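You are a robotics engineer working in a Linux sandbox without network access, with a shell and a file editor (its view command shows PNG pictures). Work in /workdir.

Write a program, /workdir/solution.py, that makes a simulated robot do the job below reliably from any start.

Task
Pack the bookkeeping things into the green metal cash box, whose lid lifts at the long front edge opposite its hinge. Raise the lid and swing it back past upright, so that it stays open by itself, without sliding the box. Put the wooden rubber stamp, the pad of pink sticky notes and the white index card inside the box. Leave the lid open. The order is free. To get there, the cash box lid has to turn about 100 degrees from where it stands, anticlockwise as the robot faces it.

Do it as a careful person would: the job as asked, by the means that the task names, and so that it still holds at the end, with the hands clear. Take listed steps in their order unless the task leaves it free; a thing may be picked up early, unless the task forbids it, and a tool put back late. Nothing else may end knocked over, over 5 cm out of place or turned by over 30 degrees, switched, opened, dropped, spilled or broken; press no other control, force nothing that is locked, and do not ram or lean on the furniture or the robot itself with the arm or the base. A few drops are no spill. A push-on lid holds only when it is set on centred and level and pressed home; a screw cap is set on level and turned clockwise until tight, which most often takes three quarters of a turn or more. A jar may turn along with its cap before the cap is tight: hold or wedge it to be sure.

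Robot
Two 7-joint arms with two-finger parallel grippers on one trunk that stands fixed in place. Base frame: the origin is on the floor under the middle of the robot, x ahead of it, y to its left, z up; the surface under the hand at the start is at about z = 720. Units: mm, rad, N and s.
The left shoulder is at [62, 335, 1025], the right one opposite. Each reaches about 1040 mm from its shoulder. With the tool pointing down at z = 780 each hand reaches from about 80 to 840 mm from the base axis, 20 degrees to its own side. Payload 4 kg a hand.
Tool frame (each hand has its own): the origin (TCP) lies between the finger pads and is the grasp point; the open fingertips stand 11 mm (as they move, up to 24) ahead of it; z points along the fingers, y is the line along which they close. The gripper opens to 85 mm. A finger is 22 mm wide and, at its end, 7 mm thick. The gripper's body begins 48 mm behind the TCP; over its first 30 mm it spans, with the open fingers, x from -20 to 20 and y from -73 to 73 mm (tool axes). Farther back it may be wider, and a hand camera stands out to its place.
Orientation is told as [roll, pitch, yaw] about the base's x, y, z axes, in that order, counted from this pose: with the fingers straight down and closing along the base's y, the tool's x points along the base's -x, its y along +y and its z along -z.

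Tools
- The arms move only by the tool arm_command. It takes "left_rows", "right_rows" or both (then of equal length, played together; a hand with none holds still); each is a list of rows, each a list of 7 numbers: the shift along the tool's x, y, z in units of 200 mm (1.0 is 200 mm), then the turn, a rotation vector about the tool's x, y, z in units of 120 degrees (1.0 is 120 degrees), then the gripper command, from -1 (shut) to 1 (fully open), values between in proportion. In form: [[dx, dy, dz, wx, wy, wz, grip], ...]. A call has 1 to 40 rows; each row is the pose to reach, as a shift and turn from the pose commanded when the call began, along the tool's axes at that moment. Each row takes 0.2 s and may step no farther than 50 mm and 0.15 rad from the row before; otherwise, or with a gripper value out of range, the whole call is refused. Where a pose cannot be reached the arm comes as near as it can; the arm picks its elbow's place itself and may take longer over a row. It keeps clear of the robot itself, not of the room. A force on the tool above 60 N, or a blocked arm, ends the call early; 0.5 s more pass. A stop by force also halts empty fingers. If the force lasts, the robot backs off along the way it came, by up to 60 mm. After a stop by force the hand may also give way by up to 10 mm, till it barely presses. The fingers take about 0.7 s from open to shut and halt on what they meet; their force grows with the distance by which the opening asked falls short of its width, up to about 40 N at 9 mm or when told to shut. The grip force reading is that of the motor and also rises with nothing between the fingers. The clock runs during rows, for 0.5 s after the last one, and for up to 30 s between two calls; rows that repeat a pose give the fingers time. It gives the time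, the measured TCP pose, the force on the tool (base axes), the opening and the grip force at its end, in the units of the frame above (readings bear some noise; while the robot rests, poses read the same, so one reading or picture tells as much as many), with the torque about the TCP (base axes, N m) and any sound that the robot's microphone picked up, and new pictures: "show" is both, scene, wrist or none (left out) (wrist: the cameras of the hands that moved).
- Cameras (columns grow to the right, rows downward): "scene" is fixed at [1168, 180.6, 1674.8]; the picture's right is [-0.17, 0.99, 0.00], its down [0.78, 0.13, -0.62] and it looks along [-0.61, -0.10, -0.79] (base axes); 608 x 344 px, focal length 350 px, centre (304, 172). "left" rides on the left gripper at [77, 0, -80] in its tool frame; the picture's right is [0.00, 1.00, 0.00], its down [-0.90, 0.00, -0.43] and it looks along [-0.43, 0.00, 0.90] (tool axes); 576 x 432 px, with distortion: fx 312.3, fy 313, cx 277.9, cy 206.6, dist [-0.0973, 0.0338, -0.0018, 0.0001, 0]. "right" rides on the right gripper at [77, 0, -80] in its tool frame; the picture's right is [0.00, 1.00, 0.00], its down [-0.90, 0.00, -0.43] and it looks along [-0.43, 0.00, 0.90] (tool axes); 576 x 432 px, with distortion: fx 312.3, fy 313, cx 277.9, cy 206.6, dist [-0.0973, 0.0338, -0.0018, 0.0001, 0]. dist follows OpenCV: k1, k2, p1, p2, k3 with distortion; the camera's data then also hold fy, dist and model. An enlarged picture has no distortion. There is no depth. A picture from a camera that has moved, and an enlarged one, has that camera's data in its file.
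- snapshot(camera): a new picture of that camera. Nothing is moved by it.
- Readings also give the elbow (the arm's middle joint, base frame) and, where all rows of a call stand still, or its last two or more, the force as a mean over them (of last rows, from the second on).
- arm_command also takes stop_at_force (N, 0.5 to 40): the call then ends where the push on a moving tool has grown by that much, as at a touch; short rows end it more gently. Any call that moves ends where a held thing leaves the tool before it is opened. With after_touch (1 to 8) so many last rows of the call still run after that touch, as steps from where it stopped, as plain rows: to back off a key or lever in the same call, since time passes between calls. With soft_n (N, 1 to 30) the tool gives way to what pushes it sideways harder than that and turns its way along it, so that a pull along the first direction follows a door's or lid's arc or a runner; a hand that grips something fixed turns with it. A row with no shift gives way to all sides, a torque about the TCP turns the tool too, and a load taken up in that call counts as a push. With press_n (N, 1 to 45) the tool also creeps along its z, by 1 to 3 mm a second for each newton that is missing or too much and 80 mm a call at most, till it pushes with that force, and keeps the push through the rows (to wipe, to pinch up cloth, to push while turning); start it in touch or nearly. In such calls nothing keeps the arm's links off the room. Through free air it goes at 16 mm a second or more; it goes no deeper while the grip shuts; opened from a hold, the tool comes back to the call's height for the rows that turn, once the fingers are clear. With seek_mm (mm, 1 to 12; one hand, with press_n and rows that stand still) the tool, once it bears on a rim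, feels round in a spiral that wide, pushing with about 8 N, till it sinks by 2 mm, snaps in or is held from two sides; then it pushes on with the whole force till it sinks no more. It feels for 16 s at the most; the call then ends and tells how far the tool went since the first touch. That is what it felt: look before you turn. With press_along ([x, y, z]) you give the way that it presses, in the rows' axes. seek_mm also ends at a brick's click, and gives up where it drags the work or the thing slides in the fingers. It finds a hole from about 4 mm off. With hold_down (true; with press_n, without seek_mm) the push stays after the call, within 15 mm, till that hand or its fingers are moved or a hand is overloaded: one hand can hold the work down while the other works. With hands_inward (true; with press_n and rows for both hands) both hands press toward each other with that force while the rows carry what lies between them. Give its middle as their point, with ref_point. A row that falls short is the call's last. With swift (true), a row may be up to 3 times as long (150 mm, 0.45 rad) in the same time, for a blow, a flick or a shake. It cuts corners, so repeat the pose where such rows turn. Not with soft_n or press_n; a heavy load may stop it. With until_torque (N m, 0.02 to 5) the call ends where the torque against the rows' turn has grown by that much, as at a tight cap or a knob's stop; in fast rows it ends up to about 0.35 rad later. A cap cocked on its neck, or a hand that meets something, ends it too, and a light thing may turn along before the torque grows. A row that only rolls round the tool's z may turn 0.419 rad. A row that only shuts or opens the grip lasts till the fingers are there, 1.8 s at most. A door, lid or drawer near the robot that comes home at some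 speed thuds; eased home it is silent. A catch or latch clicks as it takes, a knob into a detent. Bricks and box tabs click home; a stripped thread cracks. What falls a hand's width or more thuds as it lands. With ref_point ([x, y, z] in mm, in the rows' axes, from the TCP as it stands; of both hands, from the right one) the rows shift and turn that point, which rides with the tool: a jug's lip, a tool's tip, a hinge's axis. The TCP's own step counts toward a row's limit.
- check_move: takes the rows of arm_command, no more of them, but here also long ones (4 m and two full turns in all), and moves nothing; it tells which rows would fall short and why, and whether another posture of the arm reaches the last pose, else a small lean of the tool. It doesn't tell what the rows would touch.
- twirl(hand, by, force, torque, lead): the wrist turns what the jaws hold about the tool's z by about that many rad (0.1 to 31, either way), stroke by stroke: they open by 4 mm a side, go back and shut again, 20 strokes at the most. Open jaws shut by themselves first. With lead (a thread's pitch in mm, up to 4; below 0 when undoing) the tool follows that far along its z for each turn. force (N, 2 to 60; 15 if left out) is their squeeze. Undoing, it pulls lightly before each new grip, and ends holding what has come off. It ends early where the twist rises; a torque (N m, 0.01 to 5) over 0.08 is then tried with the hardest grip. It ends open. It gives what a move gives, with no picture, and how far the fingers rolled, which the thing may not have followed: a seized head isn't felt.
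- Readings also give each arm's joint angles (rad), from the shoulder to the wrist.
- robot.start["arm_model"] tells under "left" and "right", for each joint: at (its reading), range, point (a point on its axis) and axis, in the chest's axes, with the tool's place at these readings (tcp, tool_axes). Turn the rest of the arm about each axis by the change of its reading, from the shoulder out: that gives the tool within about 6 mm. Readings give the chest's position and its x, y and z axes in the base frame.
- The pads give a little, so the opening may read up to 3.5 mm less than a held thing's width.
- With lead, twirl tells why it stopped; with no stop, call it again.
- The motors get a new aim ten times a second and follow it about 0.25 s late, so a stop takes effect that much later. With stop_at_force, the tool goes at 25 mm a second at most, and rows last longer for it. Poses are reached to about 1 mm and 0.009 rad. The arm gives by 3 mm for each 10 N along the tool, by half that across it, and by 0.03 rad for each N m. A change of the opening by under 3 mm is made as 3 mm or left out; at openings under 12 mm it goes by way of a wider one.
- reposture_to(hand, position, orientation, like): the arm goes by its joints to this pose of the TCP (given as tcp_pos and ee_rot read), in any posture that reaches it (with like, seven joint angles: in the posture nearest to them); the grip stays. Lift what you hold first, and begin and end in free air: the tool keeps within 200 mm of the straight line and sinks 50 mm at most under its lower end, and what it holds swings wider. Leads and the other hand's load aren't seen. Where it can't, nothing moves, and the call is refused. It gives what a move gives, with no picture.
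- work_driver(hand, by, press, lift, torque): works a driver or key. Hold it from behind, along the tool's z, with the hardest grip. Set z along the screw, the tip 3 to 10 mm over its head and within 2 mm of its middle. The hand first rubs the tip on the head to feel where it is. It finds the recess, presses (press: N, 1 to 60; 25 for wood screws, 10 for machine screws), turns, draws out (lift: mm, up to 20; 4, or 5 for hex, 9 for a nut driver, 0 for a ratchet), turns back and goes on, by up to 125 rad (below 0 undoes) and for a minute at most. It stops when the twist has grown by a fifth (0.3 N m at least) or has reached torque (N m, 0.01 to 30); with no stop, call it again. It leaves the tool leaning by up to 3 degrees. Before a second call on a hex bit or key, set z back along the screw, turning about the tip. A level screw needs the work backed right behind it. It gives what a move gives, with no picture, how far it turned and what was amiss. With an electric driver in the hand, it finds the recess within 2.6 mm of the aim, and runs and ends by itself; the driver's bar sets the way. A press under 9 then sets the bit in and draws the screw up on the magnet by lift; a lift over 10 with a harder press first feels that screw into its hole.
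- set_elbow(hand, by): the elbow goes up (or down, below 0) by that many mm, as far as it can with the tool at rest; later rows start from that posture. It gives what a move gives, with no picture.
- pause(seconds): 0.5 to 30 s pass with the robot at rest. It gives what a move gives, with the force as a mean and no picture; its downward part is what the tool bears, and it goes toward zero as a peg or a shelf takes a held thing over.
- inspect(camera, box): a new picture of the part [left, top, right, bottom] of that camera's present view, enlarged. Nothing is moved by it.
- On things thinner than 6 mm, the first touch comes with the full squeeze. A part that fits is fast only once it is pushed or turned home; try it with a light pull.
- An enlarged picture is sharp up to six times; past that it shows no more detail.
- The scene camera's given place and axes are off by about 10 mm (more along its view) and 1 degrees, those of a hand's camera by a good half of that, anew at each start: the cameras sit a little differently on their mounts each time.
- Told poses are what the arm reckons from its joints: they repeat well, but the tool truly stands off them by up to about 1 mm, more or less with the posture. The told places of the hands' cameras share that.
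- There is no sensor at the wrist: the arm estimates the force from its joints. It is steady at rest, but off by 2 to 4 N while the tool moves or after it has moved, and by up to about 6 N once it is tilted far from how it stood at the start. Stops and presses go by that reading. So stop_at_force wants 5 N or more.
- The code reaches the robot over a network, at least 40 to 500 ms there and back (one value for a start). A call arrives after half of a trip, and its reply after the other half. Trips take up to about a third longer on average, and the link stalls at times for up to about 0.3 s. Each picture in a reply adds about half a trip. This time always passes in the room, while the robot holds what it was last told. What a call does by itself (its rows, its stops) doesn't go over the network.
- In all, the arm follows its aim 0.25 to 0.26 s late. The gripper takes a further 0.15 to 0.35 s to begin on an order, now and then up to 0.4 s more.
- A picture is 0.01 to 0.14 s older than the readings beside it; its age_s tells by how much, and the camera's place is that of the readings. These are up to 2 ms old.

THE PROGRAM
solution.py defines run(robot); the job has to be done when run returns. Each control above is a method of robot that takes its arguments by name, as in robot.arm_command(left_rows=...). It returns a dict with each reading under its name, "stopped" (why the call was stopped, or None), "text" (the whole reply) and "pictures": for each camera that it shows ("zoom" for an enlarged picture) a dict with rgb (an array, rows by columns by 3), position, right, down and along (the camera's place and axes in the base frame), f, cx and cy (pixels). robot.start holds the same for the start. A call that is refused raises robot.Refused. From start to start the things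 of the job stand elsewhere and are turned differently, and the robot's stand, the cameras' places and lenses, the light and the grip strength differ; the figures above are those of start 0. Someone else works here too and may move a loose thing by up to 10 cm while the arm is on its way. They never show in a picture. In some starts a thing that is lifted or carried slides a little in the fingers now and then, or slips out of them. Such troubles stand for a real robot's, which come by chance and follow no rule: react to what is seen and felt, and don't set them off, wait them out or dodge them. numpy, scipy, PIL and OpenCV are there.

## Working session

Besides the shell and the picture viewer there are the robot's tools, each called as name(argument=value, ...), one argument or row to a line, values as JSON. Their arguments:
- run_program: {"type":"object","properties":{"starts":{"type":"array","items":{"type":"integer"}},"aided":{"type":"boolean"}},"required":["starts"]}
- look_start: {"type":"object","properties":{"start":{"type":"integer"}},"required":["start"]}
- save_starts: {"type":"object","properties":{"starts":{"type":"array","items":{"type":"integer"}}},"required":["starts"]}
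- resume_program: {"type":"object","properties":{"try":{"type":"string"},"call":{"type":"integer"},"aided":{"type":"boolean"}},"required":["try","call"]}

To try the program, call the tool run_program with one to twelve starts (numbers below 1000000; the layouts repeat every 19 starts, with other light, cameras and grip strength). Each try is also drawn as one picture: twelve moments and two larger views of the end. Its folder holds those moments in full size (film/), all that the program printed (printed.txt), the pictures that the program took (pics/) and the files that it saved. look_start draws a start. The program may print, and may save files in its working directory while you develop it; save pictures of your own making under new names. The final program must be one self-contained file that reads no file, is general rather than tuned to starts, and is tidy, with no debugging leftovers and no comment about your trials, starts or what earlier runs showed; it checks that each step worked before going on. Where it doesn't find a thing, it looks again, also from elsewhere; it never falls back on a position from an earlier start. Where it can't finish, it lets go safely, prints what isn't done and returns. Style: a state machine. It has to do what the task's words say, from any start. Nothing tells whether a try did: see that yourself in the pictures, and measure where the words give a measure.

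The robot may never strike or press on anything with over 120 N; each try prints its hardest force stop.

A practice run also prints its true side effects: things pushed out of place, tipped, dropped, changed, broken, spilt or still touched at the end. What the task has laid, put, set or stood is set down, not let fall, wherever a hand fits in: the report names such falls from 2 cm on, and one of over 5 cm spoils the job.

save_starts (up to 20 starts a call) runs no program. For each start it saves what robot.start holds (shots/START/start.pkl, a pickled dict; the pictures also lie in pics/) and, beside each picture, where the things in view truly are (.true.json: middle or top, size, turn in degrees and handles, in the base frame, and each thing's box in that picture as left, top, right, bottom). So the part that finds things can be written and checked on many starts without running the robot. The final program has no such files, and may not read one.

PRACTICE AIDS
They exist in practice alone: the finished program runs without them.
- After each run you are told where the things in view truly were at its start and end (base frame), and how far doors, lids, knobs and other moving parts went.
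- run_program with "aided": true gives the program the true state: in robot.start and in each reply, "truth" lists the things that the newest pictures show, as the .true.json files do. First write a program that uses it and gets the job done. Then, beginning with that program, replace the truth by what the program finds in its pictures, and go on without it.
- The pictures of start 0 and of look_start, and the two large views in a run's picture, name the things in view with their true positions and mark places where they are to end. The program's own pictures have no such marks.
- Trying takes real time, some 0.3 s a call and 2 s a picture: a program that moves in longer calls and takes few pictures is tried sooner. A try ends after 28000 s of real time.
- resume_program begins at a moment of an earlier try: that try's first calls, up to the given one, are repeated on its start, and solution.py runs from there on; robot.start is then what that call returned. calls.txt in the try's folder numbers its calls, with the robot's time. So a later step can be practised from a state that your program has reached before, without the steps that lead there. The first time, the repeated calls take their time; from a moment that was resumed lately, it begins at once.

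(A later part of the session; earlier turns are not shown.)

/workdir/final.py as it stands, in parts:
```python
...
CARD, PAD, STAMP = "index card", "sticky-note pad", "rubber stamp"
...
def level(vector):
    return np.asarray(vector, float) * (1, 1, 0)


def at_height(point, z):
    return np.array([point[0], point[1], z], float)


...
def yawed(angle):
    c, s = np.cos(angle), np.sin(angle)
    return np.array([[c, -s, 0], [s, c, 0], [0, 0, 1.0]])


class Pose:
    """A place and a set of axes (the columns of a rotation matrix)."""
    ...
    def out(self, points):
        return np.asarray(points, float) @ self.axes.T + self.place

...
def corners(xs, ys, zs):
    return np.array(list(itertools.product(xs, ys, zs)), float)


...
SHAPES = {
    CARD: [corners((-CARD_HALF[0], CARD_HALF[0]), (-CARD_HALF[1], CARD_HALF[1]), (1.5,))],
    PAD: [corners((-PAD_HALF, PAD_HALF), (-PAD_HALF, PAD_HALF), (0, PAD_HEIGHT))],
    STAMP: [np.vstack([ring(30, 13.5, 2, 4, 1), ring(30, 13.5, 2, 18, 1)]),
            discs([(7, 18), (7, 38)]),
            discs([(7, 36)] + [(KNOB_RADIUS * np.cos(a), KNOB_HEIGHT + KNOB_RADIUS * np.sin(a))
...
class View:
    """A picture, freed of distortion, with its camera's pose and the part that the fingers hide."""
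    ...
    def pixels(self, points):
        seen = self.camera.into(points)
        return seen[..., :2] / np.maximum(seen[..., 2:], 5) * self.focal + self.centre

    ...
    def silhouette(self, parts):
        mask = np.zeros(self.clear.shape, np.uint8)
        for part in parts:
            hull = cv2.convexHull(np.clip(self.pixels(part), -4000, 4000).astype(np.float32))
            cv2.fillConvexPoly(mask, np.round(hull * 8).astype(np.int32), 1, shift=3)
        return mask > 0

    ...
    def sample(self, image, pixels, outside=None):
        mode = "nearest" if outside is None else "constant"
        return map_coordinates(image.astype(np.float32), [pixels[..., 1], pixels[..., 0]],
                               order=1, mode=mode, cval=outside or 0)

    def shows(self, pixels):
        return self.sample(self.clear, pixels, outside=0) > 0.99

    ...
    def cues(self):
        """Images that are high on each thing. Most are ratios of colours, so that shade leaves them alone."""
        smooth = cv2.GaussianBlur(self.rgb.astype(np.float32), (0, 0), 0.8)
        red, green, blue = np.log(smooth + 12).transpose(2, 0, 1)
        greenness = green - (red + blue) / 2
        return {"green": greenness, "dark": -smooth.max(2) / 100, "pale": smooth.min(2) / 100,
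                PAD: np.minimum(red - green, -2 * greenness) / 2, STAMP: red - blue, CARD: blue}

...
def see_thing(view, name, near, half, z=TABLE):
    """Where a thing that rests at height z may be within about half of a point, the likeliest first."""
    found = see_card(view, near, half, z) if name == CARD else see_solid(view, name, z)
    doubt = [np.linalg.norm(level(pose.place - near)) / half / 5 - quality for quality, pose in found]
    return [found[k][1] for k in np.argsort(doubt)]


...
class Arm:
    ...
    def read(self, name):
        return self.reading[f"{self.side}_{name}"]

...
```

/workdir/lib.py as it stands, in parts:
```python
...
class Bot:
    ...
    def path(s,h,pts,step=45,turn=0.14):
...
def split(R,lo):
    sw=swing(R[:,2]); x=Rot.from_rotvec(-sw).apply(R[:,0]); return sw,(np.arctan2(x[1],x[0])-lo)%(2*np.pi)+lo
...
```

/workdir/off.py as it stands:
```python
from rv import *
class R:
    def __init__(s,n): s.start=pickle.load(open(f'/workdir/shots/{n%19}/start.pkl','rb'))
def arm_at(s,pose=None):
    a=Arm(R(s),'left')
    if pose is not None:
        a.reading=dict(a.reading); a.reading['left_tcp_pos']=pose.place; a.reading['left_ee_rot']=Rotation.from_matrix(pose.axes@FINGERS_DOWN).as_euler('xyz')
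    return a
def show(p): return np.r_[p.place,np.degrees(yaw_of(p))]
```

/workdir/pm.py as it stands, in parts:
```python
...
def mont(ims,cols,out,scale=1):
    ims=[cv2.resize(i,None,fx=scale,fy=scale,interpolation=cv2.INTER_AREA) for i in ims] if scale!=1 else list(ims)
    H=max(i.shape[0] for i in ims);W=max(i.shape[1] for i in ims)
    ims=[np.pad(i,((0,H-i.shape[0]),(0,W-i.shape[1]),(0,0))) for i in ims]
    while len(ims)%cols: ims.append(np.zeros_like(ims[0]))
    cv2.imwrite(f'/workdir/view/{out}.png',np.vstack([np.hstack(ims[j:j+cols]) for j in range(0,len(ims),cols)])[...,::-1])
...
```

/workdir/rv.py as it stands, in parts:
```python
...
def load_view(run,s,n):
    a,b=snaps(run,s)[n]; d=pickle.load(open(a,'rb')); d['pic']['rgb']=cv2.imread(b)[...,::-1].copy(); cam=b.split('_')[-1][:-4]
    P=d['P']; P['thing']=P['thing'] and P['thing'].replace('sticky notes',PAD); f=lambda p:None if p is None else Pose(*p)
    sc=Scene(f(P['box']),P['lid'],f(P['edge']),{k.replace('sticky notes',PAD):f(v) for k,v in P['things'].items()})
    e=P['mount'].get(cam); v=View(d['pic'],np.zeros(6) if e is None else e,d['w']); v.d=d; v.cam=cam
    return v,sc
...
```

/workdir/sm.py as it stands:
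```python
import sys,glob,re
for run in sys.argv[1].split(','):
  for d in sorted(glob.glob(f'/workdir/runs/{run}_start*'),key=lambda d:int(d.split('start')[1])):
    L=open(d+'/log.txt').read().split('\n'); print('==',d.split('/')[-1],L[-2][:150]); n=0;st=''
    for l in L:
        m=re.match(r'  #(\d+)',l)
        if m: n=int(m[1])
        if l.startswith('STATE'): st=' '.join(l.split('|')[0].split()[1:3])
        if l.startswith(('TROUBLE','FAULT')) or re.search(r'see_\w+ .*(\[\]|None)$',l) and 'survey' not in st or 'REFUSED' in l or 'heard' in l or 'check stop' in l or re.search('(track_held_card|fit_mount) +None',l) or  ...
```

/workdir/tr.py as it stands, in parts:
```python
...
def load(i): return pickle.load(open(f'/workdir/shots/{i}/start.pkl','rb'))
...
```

save_starts(
  starts=[1040,1041,1042,1043,1044,1045,1046,1047,1048,1049,1050,1051,1052,1053,1054,1055,1056,1057,1058,1059],
)

```text
shots/1040: start.pkl, pics/000_scene.true.json, pics/000_right.true.json, pics/000_left.true.json
shots/1041: start.pkl, pics/000_scene.true.json, pics/000_right.true.json, pics/000_left.true.json
shots/1042: start.pkl, pics/000_scene.true.json, pics/000_right.true.json, pics/000_left.true.json
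shots/1043: start.pkl, pics/000_scene.true.json, pics/000_right.true.json, pics/000_left.true.json
shots/1044: start.pkl, pics/000_scene.true.json, pics/000_right.true.json, pics/000_left.true.json
shots/1045: start.pkl, pics/000_scene.true.json, pics/000_right.true.json, pics/000_left.true.json
shots/1046: start.pkl, pics/000_scene.true.json, pics/000_right.true.json, pics/000_left.true.json
shots/1047: start.pkl, pics/000_scene.true.json, pics/000_right.true.json, pics/000_left.true.json
shots/1048: start.pkl, pics/000_scene.true.json, pics/000_right.true.json, pics/000_left.true.json
shots/1049: start.pkl, pics/000_scene.true.json, pics/000_right.true.json, pics/000_left.true.json
shots/1050: start.pkl, pics/000_scene.true.json, pics/000_right.true.json, pics/000_left.true.json
shots/1051: start.pkl, pics/000_scene.true.json, pics/000_right.true.json, pics/000_left.true.json
shots/1052: start.pkl, pics/000_scene.true.json, pics/000_right.true.json, pics/000_left.true.json
shots/1053: start.pkl, pics/000_scene.true.json, pics/000_right.true.json, pics/000_left.true.json
shots/1054: start.pkl, pics/000_scene.true.json, pics/000_right.true.json, pics/000_left.true.json
shots/1055: start.pkl, pics/000_scene.true.json, pics/000_right.true.json, pics/000_left.true.json
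shots/1056: start.pkl, pics/000_scene.true.json, pics/000_right.true.json, pics/000_left.true.json
shots/1057: start.pkl, pics/000_scene.true.json, pics/000_right.true.json, pics/000_left.true.json
shots/1058: start.pkl, pics/000_scene.true.json, pics/000_right.true.json, pics/000_left.true.json
shots/1059: start.pkl, pics/000_scene.true.json, pics/000_right.true.json, pics/000_left.true.json
```

save_starts(
  starts=[1060,1061,1062,1063,1064,1065,1066,1067,1068,1069,1070,1071,1072,1073,1074,1075,1076,1077,1078,1079],
)

```text
shots/1060: start.pkl, pics/000_scene.true.json, pics/000_right.true.json, pics/000_left.true.json
shots/1061: start.pkl, pics/000_scene.true.json, pics/000_right.true.json, pics/000_left.true.json
shots/1062: start.pkl, pics/000_scene.true.json, pics/000_right.true.json, pics/000_left.true.json
shots/1063: start.pkl, pics/000_scene.true.json, pics/000_right.true.json, pics/000_left.true.json
shots/1064: start.pkl, pics/000_scene.true.json, pics/000_right.true.json, pics/000_left.true.json
shots/1065: start.pkl, pics/000_scene.true.json, pics/000_right.true.json, pics/000_left.true.json
shots/1066: start.pkl, pics/000_scene.true.json, pics/000_right.true.json, pics/000_left.true.json
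shots/1067: start.pkl, pics/000_scene.true.json, pics/000_right.true.json, pics/000_left.true.json
shots/1068: start.pkl, pics/000_scene.true.json, pics/000_right.true.json, pics/000_left.true.json
shots/1069: start.pkl, pics/000_scene.true.json, pics/000_right.true.json, pics/000_left.true.json
shots/1070: start.pkl, pics/000_scene.true.json, pics/000_right.true.json, pics/000_left.true.json
shots/1071: start.pkl, pics/000_scene.true.json, pics/000_right.true.json, pics/000_left.true.json
shots/1072: start.pkl, pics/000_scene.true.json, pics/000_right.true.json, pics/000_left.true.json
shots/1073: start.pkl, pics/000_scene.true.json, pics/000_right.true.json, pics/000_left.true.json
shots/1074: start.pkl, pics/000_scene.true.json, pics/000_right.true.json, pics/000_left.true.json
shots/1075: start.pkl, pics/000_scene.true.json, pics/000_right.true.json, pics/000_left.true.json
shots/1076: start.pkl, pics/000_scene.true.json, pics/000_right.true.json, pics/000_left.true.json
shots/1077: start.pkl, pics/000_scene.true.json, pics/000_right.true.json, pics/000_left.true.json
shots/1078: start.pkl, pics/000_scene.true.json, pics/000_right.true.json, pics/000_left.true.json
shots/1079: start.pkl, pics/000_scene.true.json, pics/000_right.true.json, pics/000_left.true.json
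```

save_starts(
  starts=[1080,1081,1082,1083,1084,1085,1086,1087,1088,1089,1090,1091,1092,1093,1094,1095,1096,1097,1098,1099],
)

```text
shots/1080: start.pkl, pics/000_scene.true.json, pics/000_right.true.json, pics/000_left.true.json
shots/1081: start.pkl, pics/000_scene.true.json, pics/000_right.true.json, pics/000_left.true.json
shots/1082: start.pkl, pics/000_scene.true.json, pics/000_right.true.json, pics/000_left.true.json
shots/1083: start.pkl, pics/000_scene.true.json, pics/000_right.true.json, pics/000_left.true.json
shots/1084: start.pkl, pics/000_scene.true.json, pics/000_right.true.json, pics/000_left.true.json
shots/1085: start.pkl, pics/000_scene.true.json, pics/000_right.true.json, pics/000_left.true.json
shots/1086: start.pkl, pics/000_scene.true.json, pics/000_right.true.json, pics/000_left.true.json
shots/1087: start.pkl, pics/000_scene.true.json, pics/000_right.true.json, pics/000_left.true.json
shots/1088: start.pkl, pics/000_scene.true.json, pics/000_right.true.json, pics/000_left.true.json
shots/1089: start.pkl, pics/000_scene.true.json, pics/000_right.true.json, pics/000_left.true.json
shots/1090: start.pkl, pics/000_scene.true.json, pics/000_right.true.json, pics/000_left.true.json
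shots/1091: start.pkl, pics/000_scene.true.json, pics/000_right.true.json, pics/000_left.true.json
shots/1092: start.pkl, pics/000_scene.true.json, pics/000_right.true.json, pics/000_left.true.json
shots/1093: start.pkl, pics/000_scene.true.json, pics/000_right.true.json, pics/000_left.true.json
shots/1094: start.pkl, pics/000_scene.true.json, pics/000_right.true.json, pics/000_left.true.json
shots/1095: start.pkl, pics/000_scene.true.json, pics/000_right.true.json, pics/000_left.true.json
shots/1096: start.pkl, pics/000_scene.true.json, pics/000_right.true.json, pics/000_left.true.json
shots/1097: start.pkl, pics/000_scene.true.json, pics/000_right.true.json, pics/000_left.true.json
shots/1098: start.pkl, pics/000_scene.true.json, pics/000_right.true.json, pics/000_left.true.json
shots/1099: start.pkl, pics/000_scene.true.json, pics/000_right.true.json, pics/000_left.true.json
```

```bash
cd /workdir && head -c 900 shots/1000/pics/000_left.true.json; cat pm.py
```

```text
{"time_s": 0.0, "things": [{"name": "cash box lid", "centre": [483.0, -224.0, 796.0], "handles": [[423.0, -284.0, 780.0]], "moves": "turns", "axis": [-0.71, 0.71, 0.0], "pivot": [545.0, -162.0, 774.0], "now": -0.0, "shut_open": [0.0, 105.0], "box": [-25, 39, 112, 255]}, {"name": "rubber stamp", "centre": [575.0, -5.0, 759.0], "size": [62.0, 32.0, 78.0], "yaw": 18.0, "tilt": 0, "foot_top_z": [720.0, 798.0], "handles": [[575.0, -5.0, 781.0]], "box": [164, 184, 203, 232]}, {"name": "sticky notes", "centre": [453.0, 34.0, 725.0], "size": [76.0, 76.0, 10.0], "yaw": 91.0, "tilt": 0, "foot_top_z": [720.0, 730.0], "box": [171, 97, 232, 154]}, {"name": "index card", "centre": [718.0, 226.0, 721.0], "size": [127.0, 76.0, 2.0], "yaw": 97.0, "tilt": 0, "foot_top_z": [720.0, 722.0], "box": [289, 255, 363, 295]}]}import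 sys,pickle,cv2,numpy as np
def mont(ims,cols,out,scale=1):
    ims=[cv2.resize(i,None,fx=scale,fy=scale,interpolation=cv2.INTER_AREA) for i in ims] if scale!=1 else list(ims)
    H=max(i.shape[0] for i in ims);W=max(i.shape[1] for i in ims)
    ims=[np.pad(i,((0,H-i.shape[0]),(0,W-i.shape[1]),(0,0))) for i in ims]
    while len(ims)%cols: ims.append(np.zeros_like(ims[0]))
    cv2.imwrite(f'/workdir/view/{out}.png',np.vstack([np.hstack(ims[j:j+cols]) for j in range(0,len(ims),cols)])[...,::-1])
def lab(im,t):
    im=im.copy(); cv2.putText(im,str(t),(5,22),0,0.7,(255,0,0),2); return im
S=[0,2,3,4,5,6,9,10,11,13,15,17]
def shot(s,n): return pickle.load(open(f'/workdir/runs/008_start{s}/{n}.pkl','rb'))
```

```bash
cd /workdir && cat > t30.py <<'EOF'
from off import *
import json
rows=[]
for s in sorted(os.listdir('shots'),key=int):
    st=pickle.load(open(f'shots/{s}/start.pkl','rb'))
    for cam in('left','right','scene'):
        v=View(st['pictures'][cam],opening=None if cam=='scene' else 85)
        T={t['name']:t for t in json.load(open(f'shots/{s}/pics/000_scene.true.json'))['things']}
        b=Pose(at_height(T['cash box lid']['centre'],720),yawed(radians(45)))
        pts=b.out(corners(np.arange(-60,400,10),np.arange(-190,280,10),(0,))); px=v.pixels(pts); ok=v.shows(px)
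        col=np.stack([v.sample(v.rgb[...,k],px[ok]) for k in range(3)],1); br=col.max(1); col=col[br>0.7*np.percentile(br,80)]
        clip=(col.min(1)>250).mean(); un=col[col.max(1)<250]
        if len(un)<5: un=col
        l=np.log(np.median(un,0)+12)
        rows.append((s,cam,np.median(col.max(1)),clip,l[1]-(l[0]+l[2])/2,l[0]-l[2]))
pickle.dump(rows,open('cal.pkl','wb'))
for cam in('left','right','scene'):
    R=[r for r in rows if r[1]==cam]; X=np.array([r[2:] for r in R])
    print(cam); print(np.percentile(X,[0,5,50,95,100],axis=0).round(2).tolist())
R=[r for r in rows if r[1]=='left']
pick=[]
for k,sg,n in((3,-1,6),(2,1,2),(4,-1,3),(4,1,2),(5,-1,3),(5,1,2)):
    for r in sorted(R,key=lambda r:sg*r[k])[:n]: pick.append(r[0]); print(k,r[0],np.round(r[2:],2).tolist())
mont([lab(pickle.load(open(f'shots/{s}/start.pkl','rb'))['pictures']['left']['rgb'][:330,100:476],s) for s in pick],6,'a',0.8)
EOF
python3 t30.py
```

```text
left
[[171.29, 0.0, -0.01, 0.02], [194.62, 0.0, 0.0, 0.07], [225.92, 0.0, 0.02, 0.15], [254.21, 0.04, 0.04, 0.26], [254.85, 0.52, 0.09, 0.31]]
right
[[173.99, 0.0, -0.0, 0.04], [194.18, 0.0, 0.0, 0.07], [222.74, 0.0, 0.02, 0.16], [253.73, 0.03, 0.12, 0.25], [254.83, 0.29, 0.21, 0.35]]
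scene
[[179.18, 0.0, -0.0, 0.04], [191.6, 0.0, 0.0, 0.08], [224.98, 0.0, 0.02, 0.16], [252.77, 0.02, 0.04, 0.24], [254.61, 0.48, 0.05, 0.28]]
3 1091 [254.85, 0.52, 0.09, 0.17]
3 5 [253.4, 0.13, -0.0, 0.13]
3 1030 [254.4, 0.08, 0.02, 0.21]
3 1050 [242.12, 0.05, 0.01, 0.1]
3 1027 [253.0, 0.05, 0.03, 0.12]
3 1084 [249.07, 0.04, 0.05, 0.19]
2 1098 [171.29, 0.0, 0.04, 0.05]
2 1088 [184.27, 0.0, 0.02, 0.14]
4 1091 [254.85, 0.52, 0.09, 0.17]
4 1084 [249.07, 0.04, 0.05, 0.19]
4 1022 [205.01, 0.0, 0.05, 0.12]
4 1075 [225.92, 0.0, -0.01, 0.17]
4 1087 [218.21, 0.0, -0.01, 0.06]
5 1072 [254.06, 0.0, 0.03, 0.31]
5 1007 [249.38, 0.0, 0.03, 0.27]
5 1074 [251.82, 0.0, 0.03, 0.27]
5 1065 [221.19, 0.0, 0.01, 0.02]
5 1098 [171.29, 0.0, 0.04, 0.05]
```

View /workdir/view/a.png

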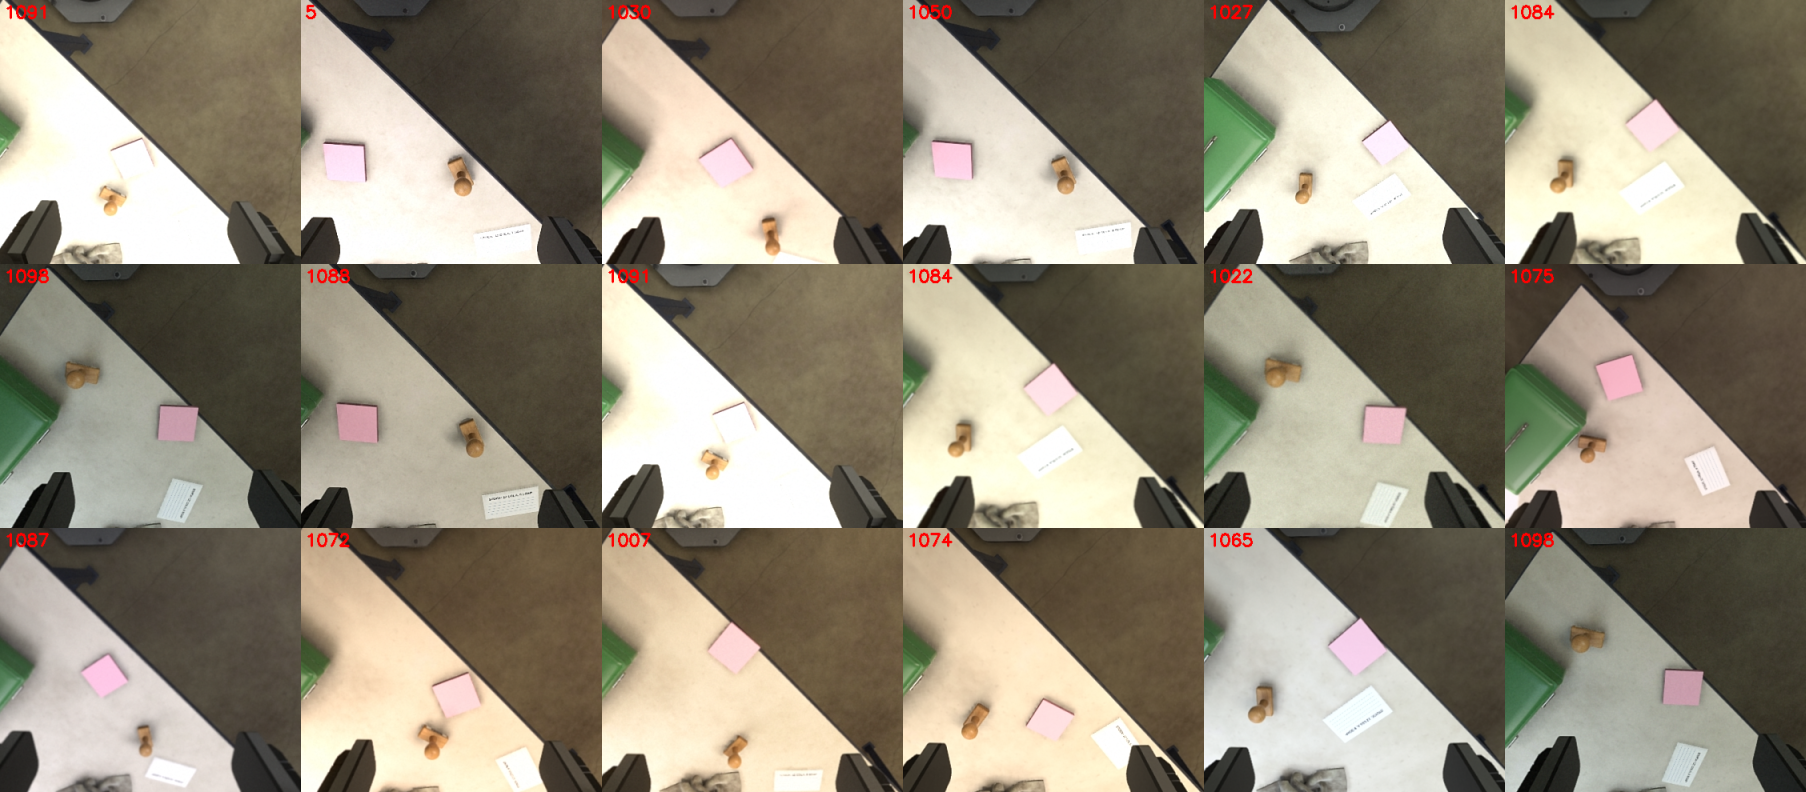

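```bash
cd /workdir && python3 sm.py 032 | sed -n '/start68/,/start69/p' | awk '{k=$2$3$5$6$7; if(c[k]++<2) print}' | cut -c1-150; grep -n "track_box\|STATE recover" runs/032_start68/log.txt | cut -c1-120 | sed -n '8,22p'; python3 - <<'EOF'
from off import *
for run,s,n in (('032',68,10),('032',68,27),('032',68,38),('032',61,31),('031',53,70)):
    v,sc=load_view(run,s,n); br=-v.cues['dark']; pale=(br>0.6*np.percentile(br,97))&(br<2.52)
    m=v.silhouette([sc.things[STAMP].out(p) for p in SHAPES[STAMP]]) if STAMP in sc.things else pale
    print(s,n,'table',*[np.percentile(v.cues[k][pale],[10,50,90]).round(3).tolist() for k in('green',STAMP,PAD)],'stamp',*[np.percentile(v.cues[k][m],[10,50,90]).round(2).tolist() for k in('green',STAMP)])
EOF
```

```text
== 032_start68 END cpu 36.68286261 {'box': 1, 'survey': 1, ('park', 'rubber stamp'): 1, 'recover': 41, 'lid': 1, 'sticky-note pad': 1, 'index card': 1
   27 locate rubber |  see_solid rubber stamp []
   27 locate rubber |  see_colour_in_box rubber stamp None
   31 locate rubber |  see_solid rubber stamp []
   31 locate rubber |  see_colour_in_box rubber stamp None
   61 locate rubber | TROUBLE locate the rubber stamp was not found
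   167 locate rubber | TROUBLE locate there is no room to look
   211 locate rubber | TROUBLE locate the rubber stamp was not found
   214 recover rubber | TROUBLE recover the right arm fell short
   217 recover rubber | TROUBLE recover the right arm fell short
== 032_start69 END cpu 37.321431388 {'box': 1, 'survey': 1, 'lid': 1, 'sticky-note pad': 1, 'index card': 1, 'rubber stamp': 11, 'recover': 12, ('put'
126:      track_box  (0.97, array([ 516.7, -187.1,  720. ,   44.8]), 105.0)
183:      track_box  (0.97, array([ 517.5, -188.5,  720. ,   45.4]), 105.0)
206:STATE recover rubber stamp | box [ 519.3 -186.6  720.    44.6] 105.0 edge [578.3 291.8 720.  134.9] {'sticky': array
211:      track_box  (0.96, array([ 517.7, -188.6,  720. ,   45.9]), 105.0)
265:STATE recover rubber stamp | box [ 519.3 -186.6  720.    44.6] 105.0 edge [578.3 291.8 720.  134.9] {'sticky': array
268:      track_box  (0.0, array([ 519.3, -186.6,  720. ,   44.6]), 0.0)
271:STATE recover rubber stamp | box [ 519.3 -186.6  720.    44.6] 0.0 edge [578.3 291.8 720.  134.9] {'sticky': array([
275:STATE recover rubber stamp | box [ 519.3 -186.6  720.    44.6] 0.0 edge [578.3 291.8 720.  134.9] {'sticky': array([
279:      track_box  (0.0, array([ 519.3, -186.6,  720. ,   44.6]), 0.0)
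282:STATE recover rubber stamp | box [ 519.3 -186.6  720.    44.6] 0.0 edge [578.3 291.8 720.  134.9] {'sticky': array([
286:STATE recover rubber stamp | box [ 519.3 -186.6  720.    44.6] 0.0 edge [578.3 291.8 720.  134.9] {'sticky': array([
290:      track_box  (0.0, array([ 519.3, -186.6,  720. ,   44.6]), 0.0)
293:STATE recover rubber stamp | box [ 519.3 -186.6  720.    44.6] 0.0 edge [578.3 291.8 720.  134.9] {'sticky': array([
297:STATE recover rubber stamp | box [ 519.3 -186.6  720.    44.6] 0.0 edge [578.3 291.8 720.  134.9] {'sticky': array([
301:      track_box  (0.0, array([ 519.3, -186.6,  720. ,   44.6]), 0.0)
68 10 table [0.071, 0.076, 0.081] [0.19, 0.205, 0.221] [-0.081, -0.076, -0.071] stamp [0.07, 0.08, 0.08] [0.19, 0.21, 0.22]
68 27 table [0.072, 0.078, 0.103] [0.151, 0.207, 0.234] [-0.103, -0.078, -0.072] stamp [0.07, 0.08, 0.1] [0.15, 0.21, 0.23]
68 38 table [0.064, 0.08, 0.396] [0.092, 0.218, 0.24] [-0.396, -0.08, -0.064] stamp [0.06, 0.08, 0.4] [0.09, 0.22, 0.24]
61 31 table [0.005, 0.014, 0.023] [0.046, 0.068, 0.093] [-0.023, -0.014, -0.006] stamp [0.01, 0.06, 0.07] [0.34, 0.59, 0.65]
53 70 table [0.036, 0.043, 0.048] [0.191, 0.211, 0.235] [-0.048, -0.043, -0.036] stamp [0.03, 0.06, 0.1] [0.12, 0.57, 0.81]
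```

```bash
cd /workdir && python3 lg.py 032 68 205 219 q | cut -c1-220; python3 rv.py 3 032:68:210,213,218
```

```text
 #206 arm_ l n=14 [459.2,-71.2,865.2] F [-0.4,1.2,2.2] w 84.8 0.1 q [0.57,0.57,-0.29,2.04,-0.99,-0.16,-0.52]
 #207 snap left 
 see_solid stamp [(0.61,[594,-425.2,757.5,84.8],-0.3)]
 #209 arm_ l n=24 [549.6,-363.4,863.5] F [-0.1,2.8,0.4] w 84.8 0.1 q [0.97,1.09,0.04,0.83,-0.07,0.61,0.83]
 #210 arm_ l n=1 [549.4,-362.5,865.2] F [-0.9,1.4,1.5] w 84.8 0.1 q [0.97,1.08,0.04,0.85,-0.07,0.58,0.83]
 #211 snap left 
 see_solid stamp []
 see_colour_in_box stamp None
TROUBLE locate the stamp was not found
STATE recover stamp 
 #212 paus l n=0 [549.5,-362.5,865] F [-0.9,1.4,1.5] w 84.8 0.0 q [0.97,1.08,0.04,0.85,-0.07,0.58,0.83]
 #213 snap right 
 track_box (0,[519.3,-186.6,720,44.6],0.0)
 #214 arm_ r n=23 [507.4,-350.7,1001.6] F [12,-44.6,10] w 83.6 0.1 q [-1.2,0.86,-1.38,1.65,0.24,1.08,2.44]
TROUBLE recover the right arm fell short
STATE recover stamp 
 #215 paus l n=0 [547.2,-348.3,883.6] F [-13.1,48,-8.7] w 84.8 0.1 q [0.88,1,-0.07,1.02,-0.12,0.44,0.94]
 #217 arm_ r n=11 [465,-434.7,969.8] F [0.3,0.6,0.2] w 85.2 0.1 q [-1.33,1.17,-1.08,1.46,-0.17,1.4,1.92]
TROUBLE recover the right arm fell short
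STATE recover stamp 
 #218 paus l n=0 [549.7,-362.4,865.2] F [-0.1,1.1,1.8] w 84.8 0.0 q [0.97,1.08,0.04,0.85,-0.07,0.58,0.83]Traceback (most recent call last):
  File "/workdir/rv.py", line 24, in <module>
    for n in ns.split(','): ims.append(lab(load_view(run,s,int(n))[0].rgb,f'{s}#{n}'))
                                           ~~~~~~~~~^^^^^^^^^^^^^^
  File "/workdir/rv.py", line 10, in load_view
    a,b=snaps(run,s)[n]; d=pickle.load(open(a,'rb')); d['pic']['rgb']=cv2.imread(b)[...,::-1].copy(); cam=b.split('_')[-1][:-4]
        ~~~~~~~~~~~~^^^
KeyError: 210
```

View /workdir/view/a.png

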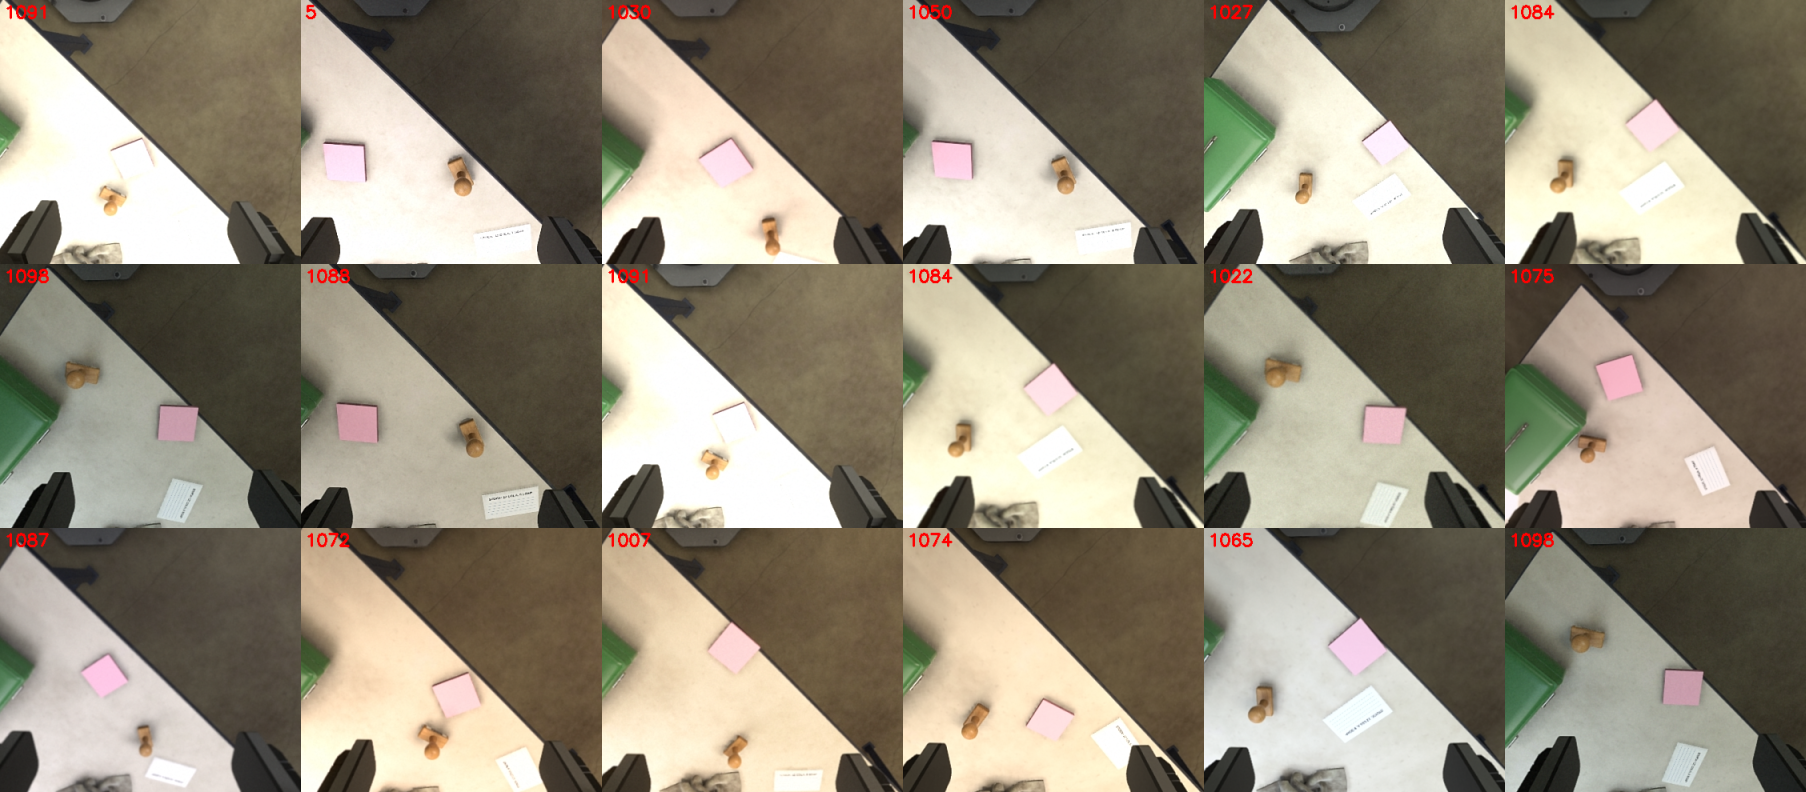

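```bash
cd /workdir && cp -r src src_bak1 && cat > t31.py <<'EOF'
# detection rates on run views and start pictures, with made-up casts and gains
from off import *
import re,json
from multiprocessing import Pool
NM={'rubber sta':STAMP,'sticky not':PAD,'index card':CARD}
def cases():
    C=[]
    for d in sorted(glob.glob('/workdir/runs/03[1-9]_start*')+glob.glob('/workdir/runs/04*_start*')):
        run,s=re.match(r'.*/(\d+)_start(\d+)',d).groups()
        if not os.path.exists(d+'/log.txt'): continue
        L=open(d+'/log.txt').read().split('\n'); seen=Counter()
        for i,l in enumerate(L):
            m=re.match(r'  #(\d+) snap left',l)
            if not m or not L[i+1].strip().startswith(('see_solid','see_card')): continue
            name=CARD if 'see_card' in L[i+1] else PAD if 'sticky' in L[i+1] else STAMP
            for k,c,y,t in re.findall(r"\('([a-z ]+)', \[(.*?)\], (-?[\d.]+), (\d+)\)",l):
                c=np.array([float(x) for x in c.split(',')])
                if NM.get(k)==name and t=='0' and c[2] in(721,725,759) and not(name==CARD and c[2]==725):
                    seen[name]+=1
                    if seen[name]<=(2 if s not in('61','68') else 8): C.append((run,s,int(m[1]),name,c,float(y)))
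    return C
def alter(v,gain,rb,g):
    v.rgb=np.clip(v.rgb.astype(np.float32)*gain*np.exp([rb/2,g,-rb/2]),0,255).astype(np.uint8)
VAR=[(1,0,0),(1,0.12,0.05),(1,-0.1,-0.03),(0.8,0,0.06),(1.2,0,0),(1.2,0.1,0.04),(1.4,0,0)]
def f(c):
    run,s,n,name,cen,yaw=c; out=[]
    pose=Pose(at_height(cen,720),yawed(radians(yaw)))
    for var in VAR:
        v,sc=load_view(run,s,n)
        sil=v.silhouette([pose.out(p) for p in SHAPES[name]]); px=v.pixels(pose.out(np.vstack(SHAPES[name])))
        if not v.shows(px).mean()>0.9: return None
        if s in('61','68') and var!=VAR[0]: out.append(np.nan); continue
        alter(v,*var); r=see_thing(v,name,pose.place+(10,-10,0),110)
        out.append(np.linalg.norm(level(r[0].place-pose.place))+100*(r[0].axes[2,2]<0.9) if r else -1)
    return out
if __name__=='__main__':
    C=[c for c in cases() if len(sys.argv)<2 or c[3][:3] in sys.argv[1]]; R=Pool(2).map(f,C)
    for name in (PAD,STAMP,CARD):
        X=np.array([r for c,r in zip(C,R) if r and c[3]==name])
        if not len(X): continue
        print(name,len(X),'missed',(X<0).sum(0),'wrong',(X>6).sum(0),'p90',np.nanpercentile(np.where(X<0,np.nan,X),90,axis=0))
        print('  ',[(c[1],c[2],[k for k,x in enumerate(r) if x<0 or x>6]) for c,r in zip(C,R) if r and c[3]==name and any(x<0 or x>6 for x in r[:5])][:25])
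EOF
time python3 t31.py
```

```text
Traceback (most recent call last):
  File "/workdir/t31.py", line 37, in <module>
    C=[c for c in cases() if len(sys.argv)<2 or c[3][:3] in sys.argv[1]]; R=Pool(2).map(f,C)
                  ~~~~~^^
  File "/workdir/t31.py", line 17, in cases
    c=np.array([float(x) for x in c.split(',')])
                ~~~~~^^^
ValueError: could not convert string to float: ' 854.0]'

real	0m0.856s
user	0m0.525s
sys	0m0.145s
```

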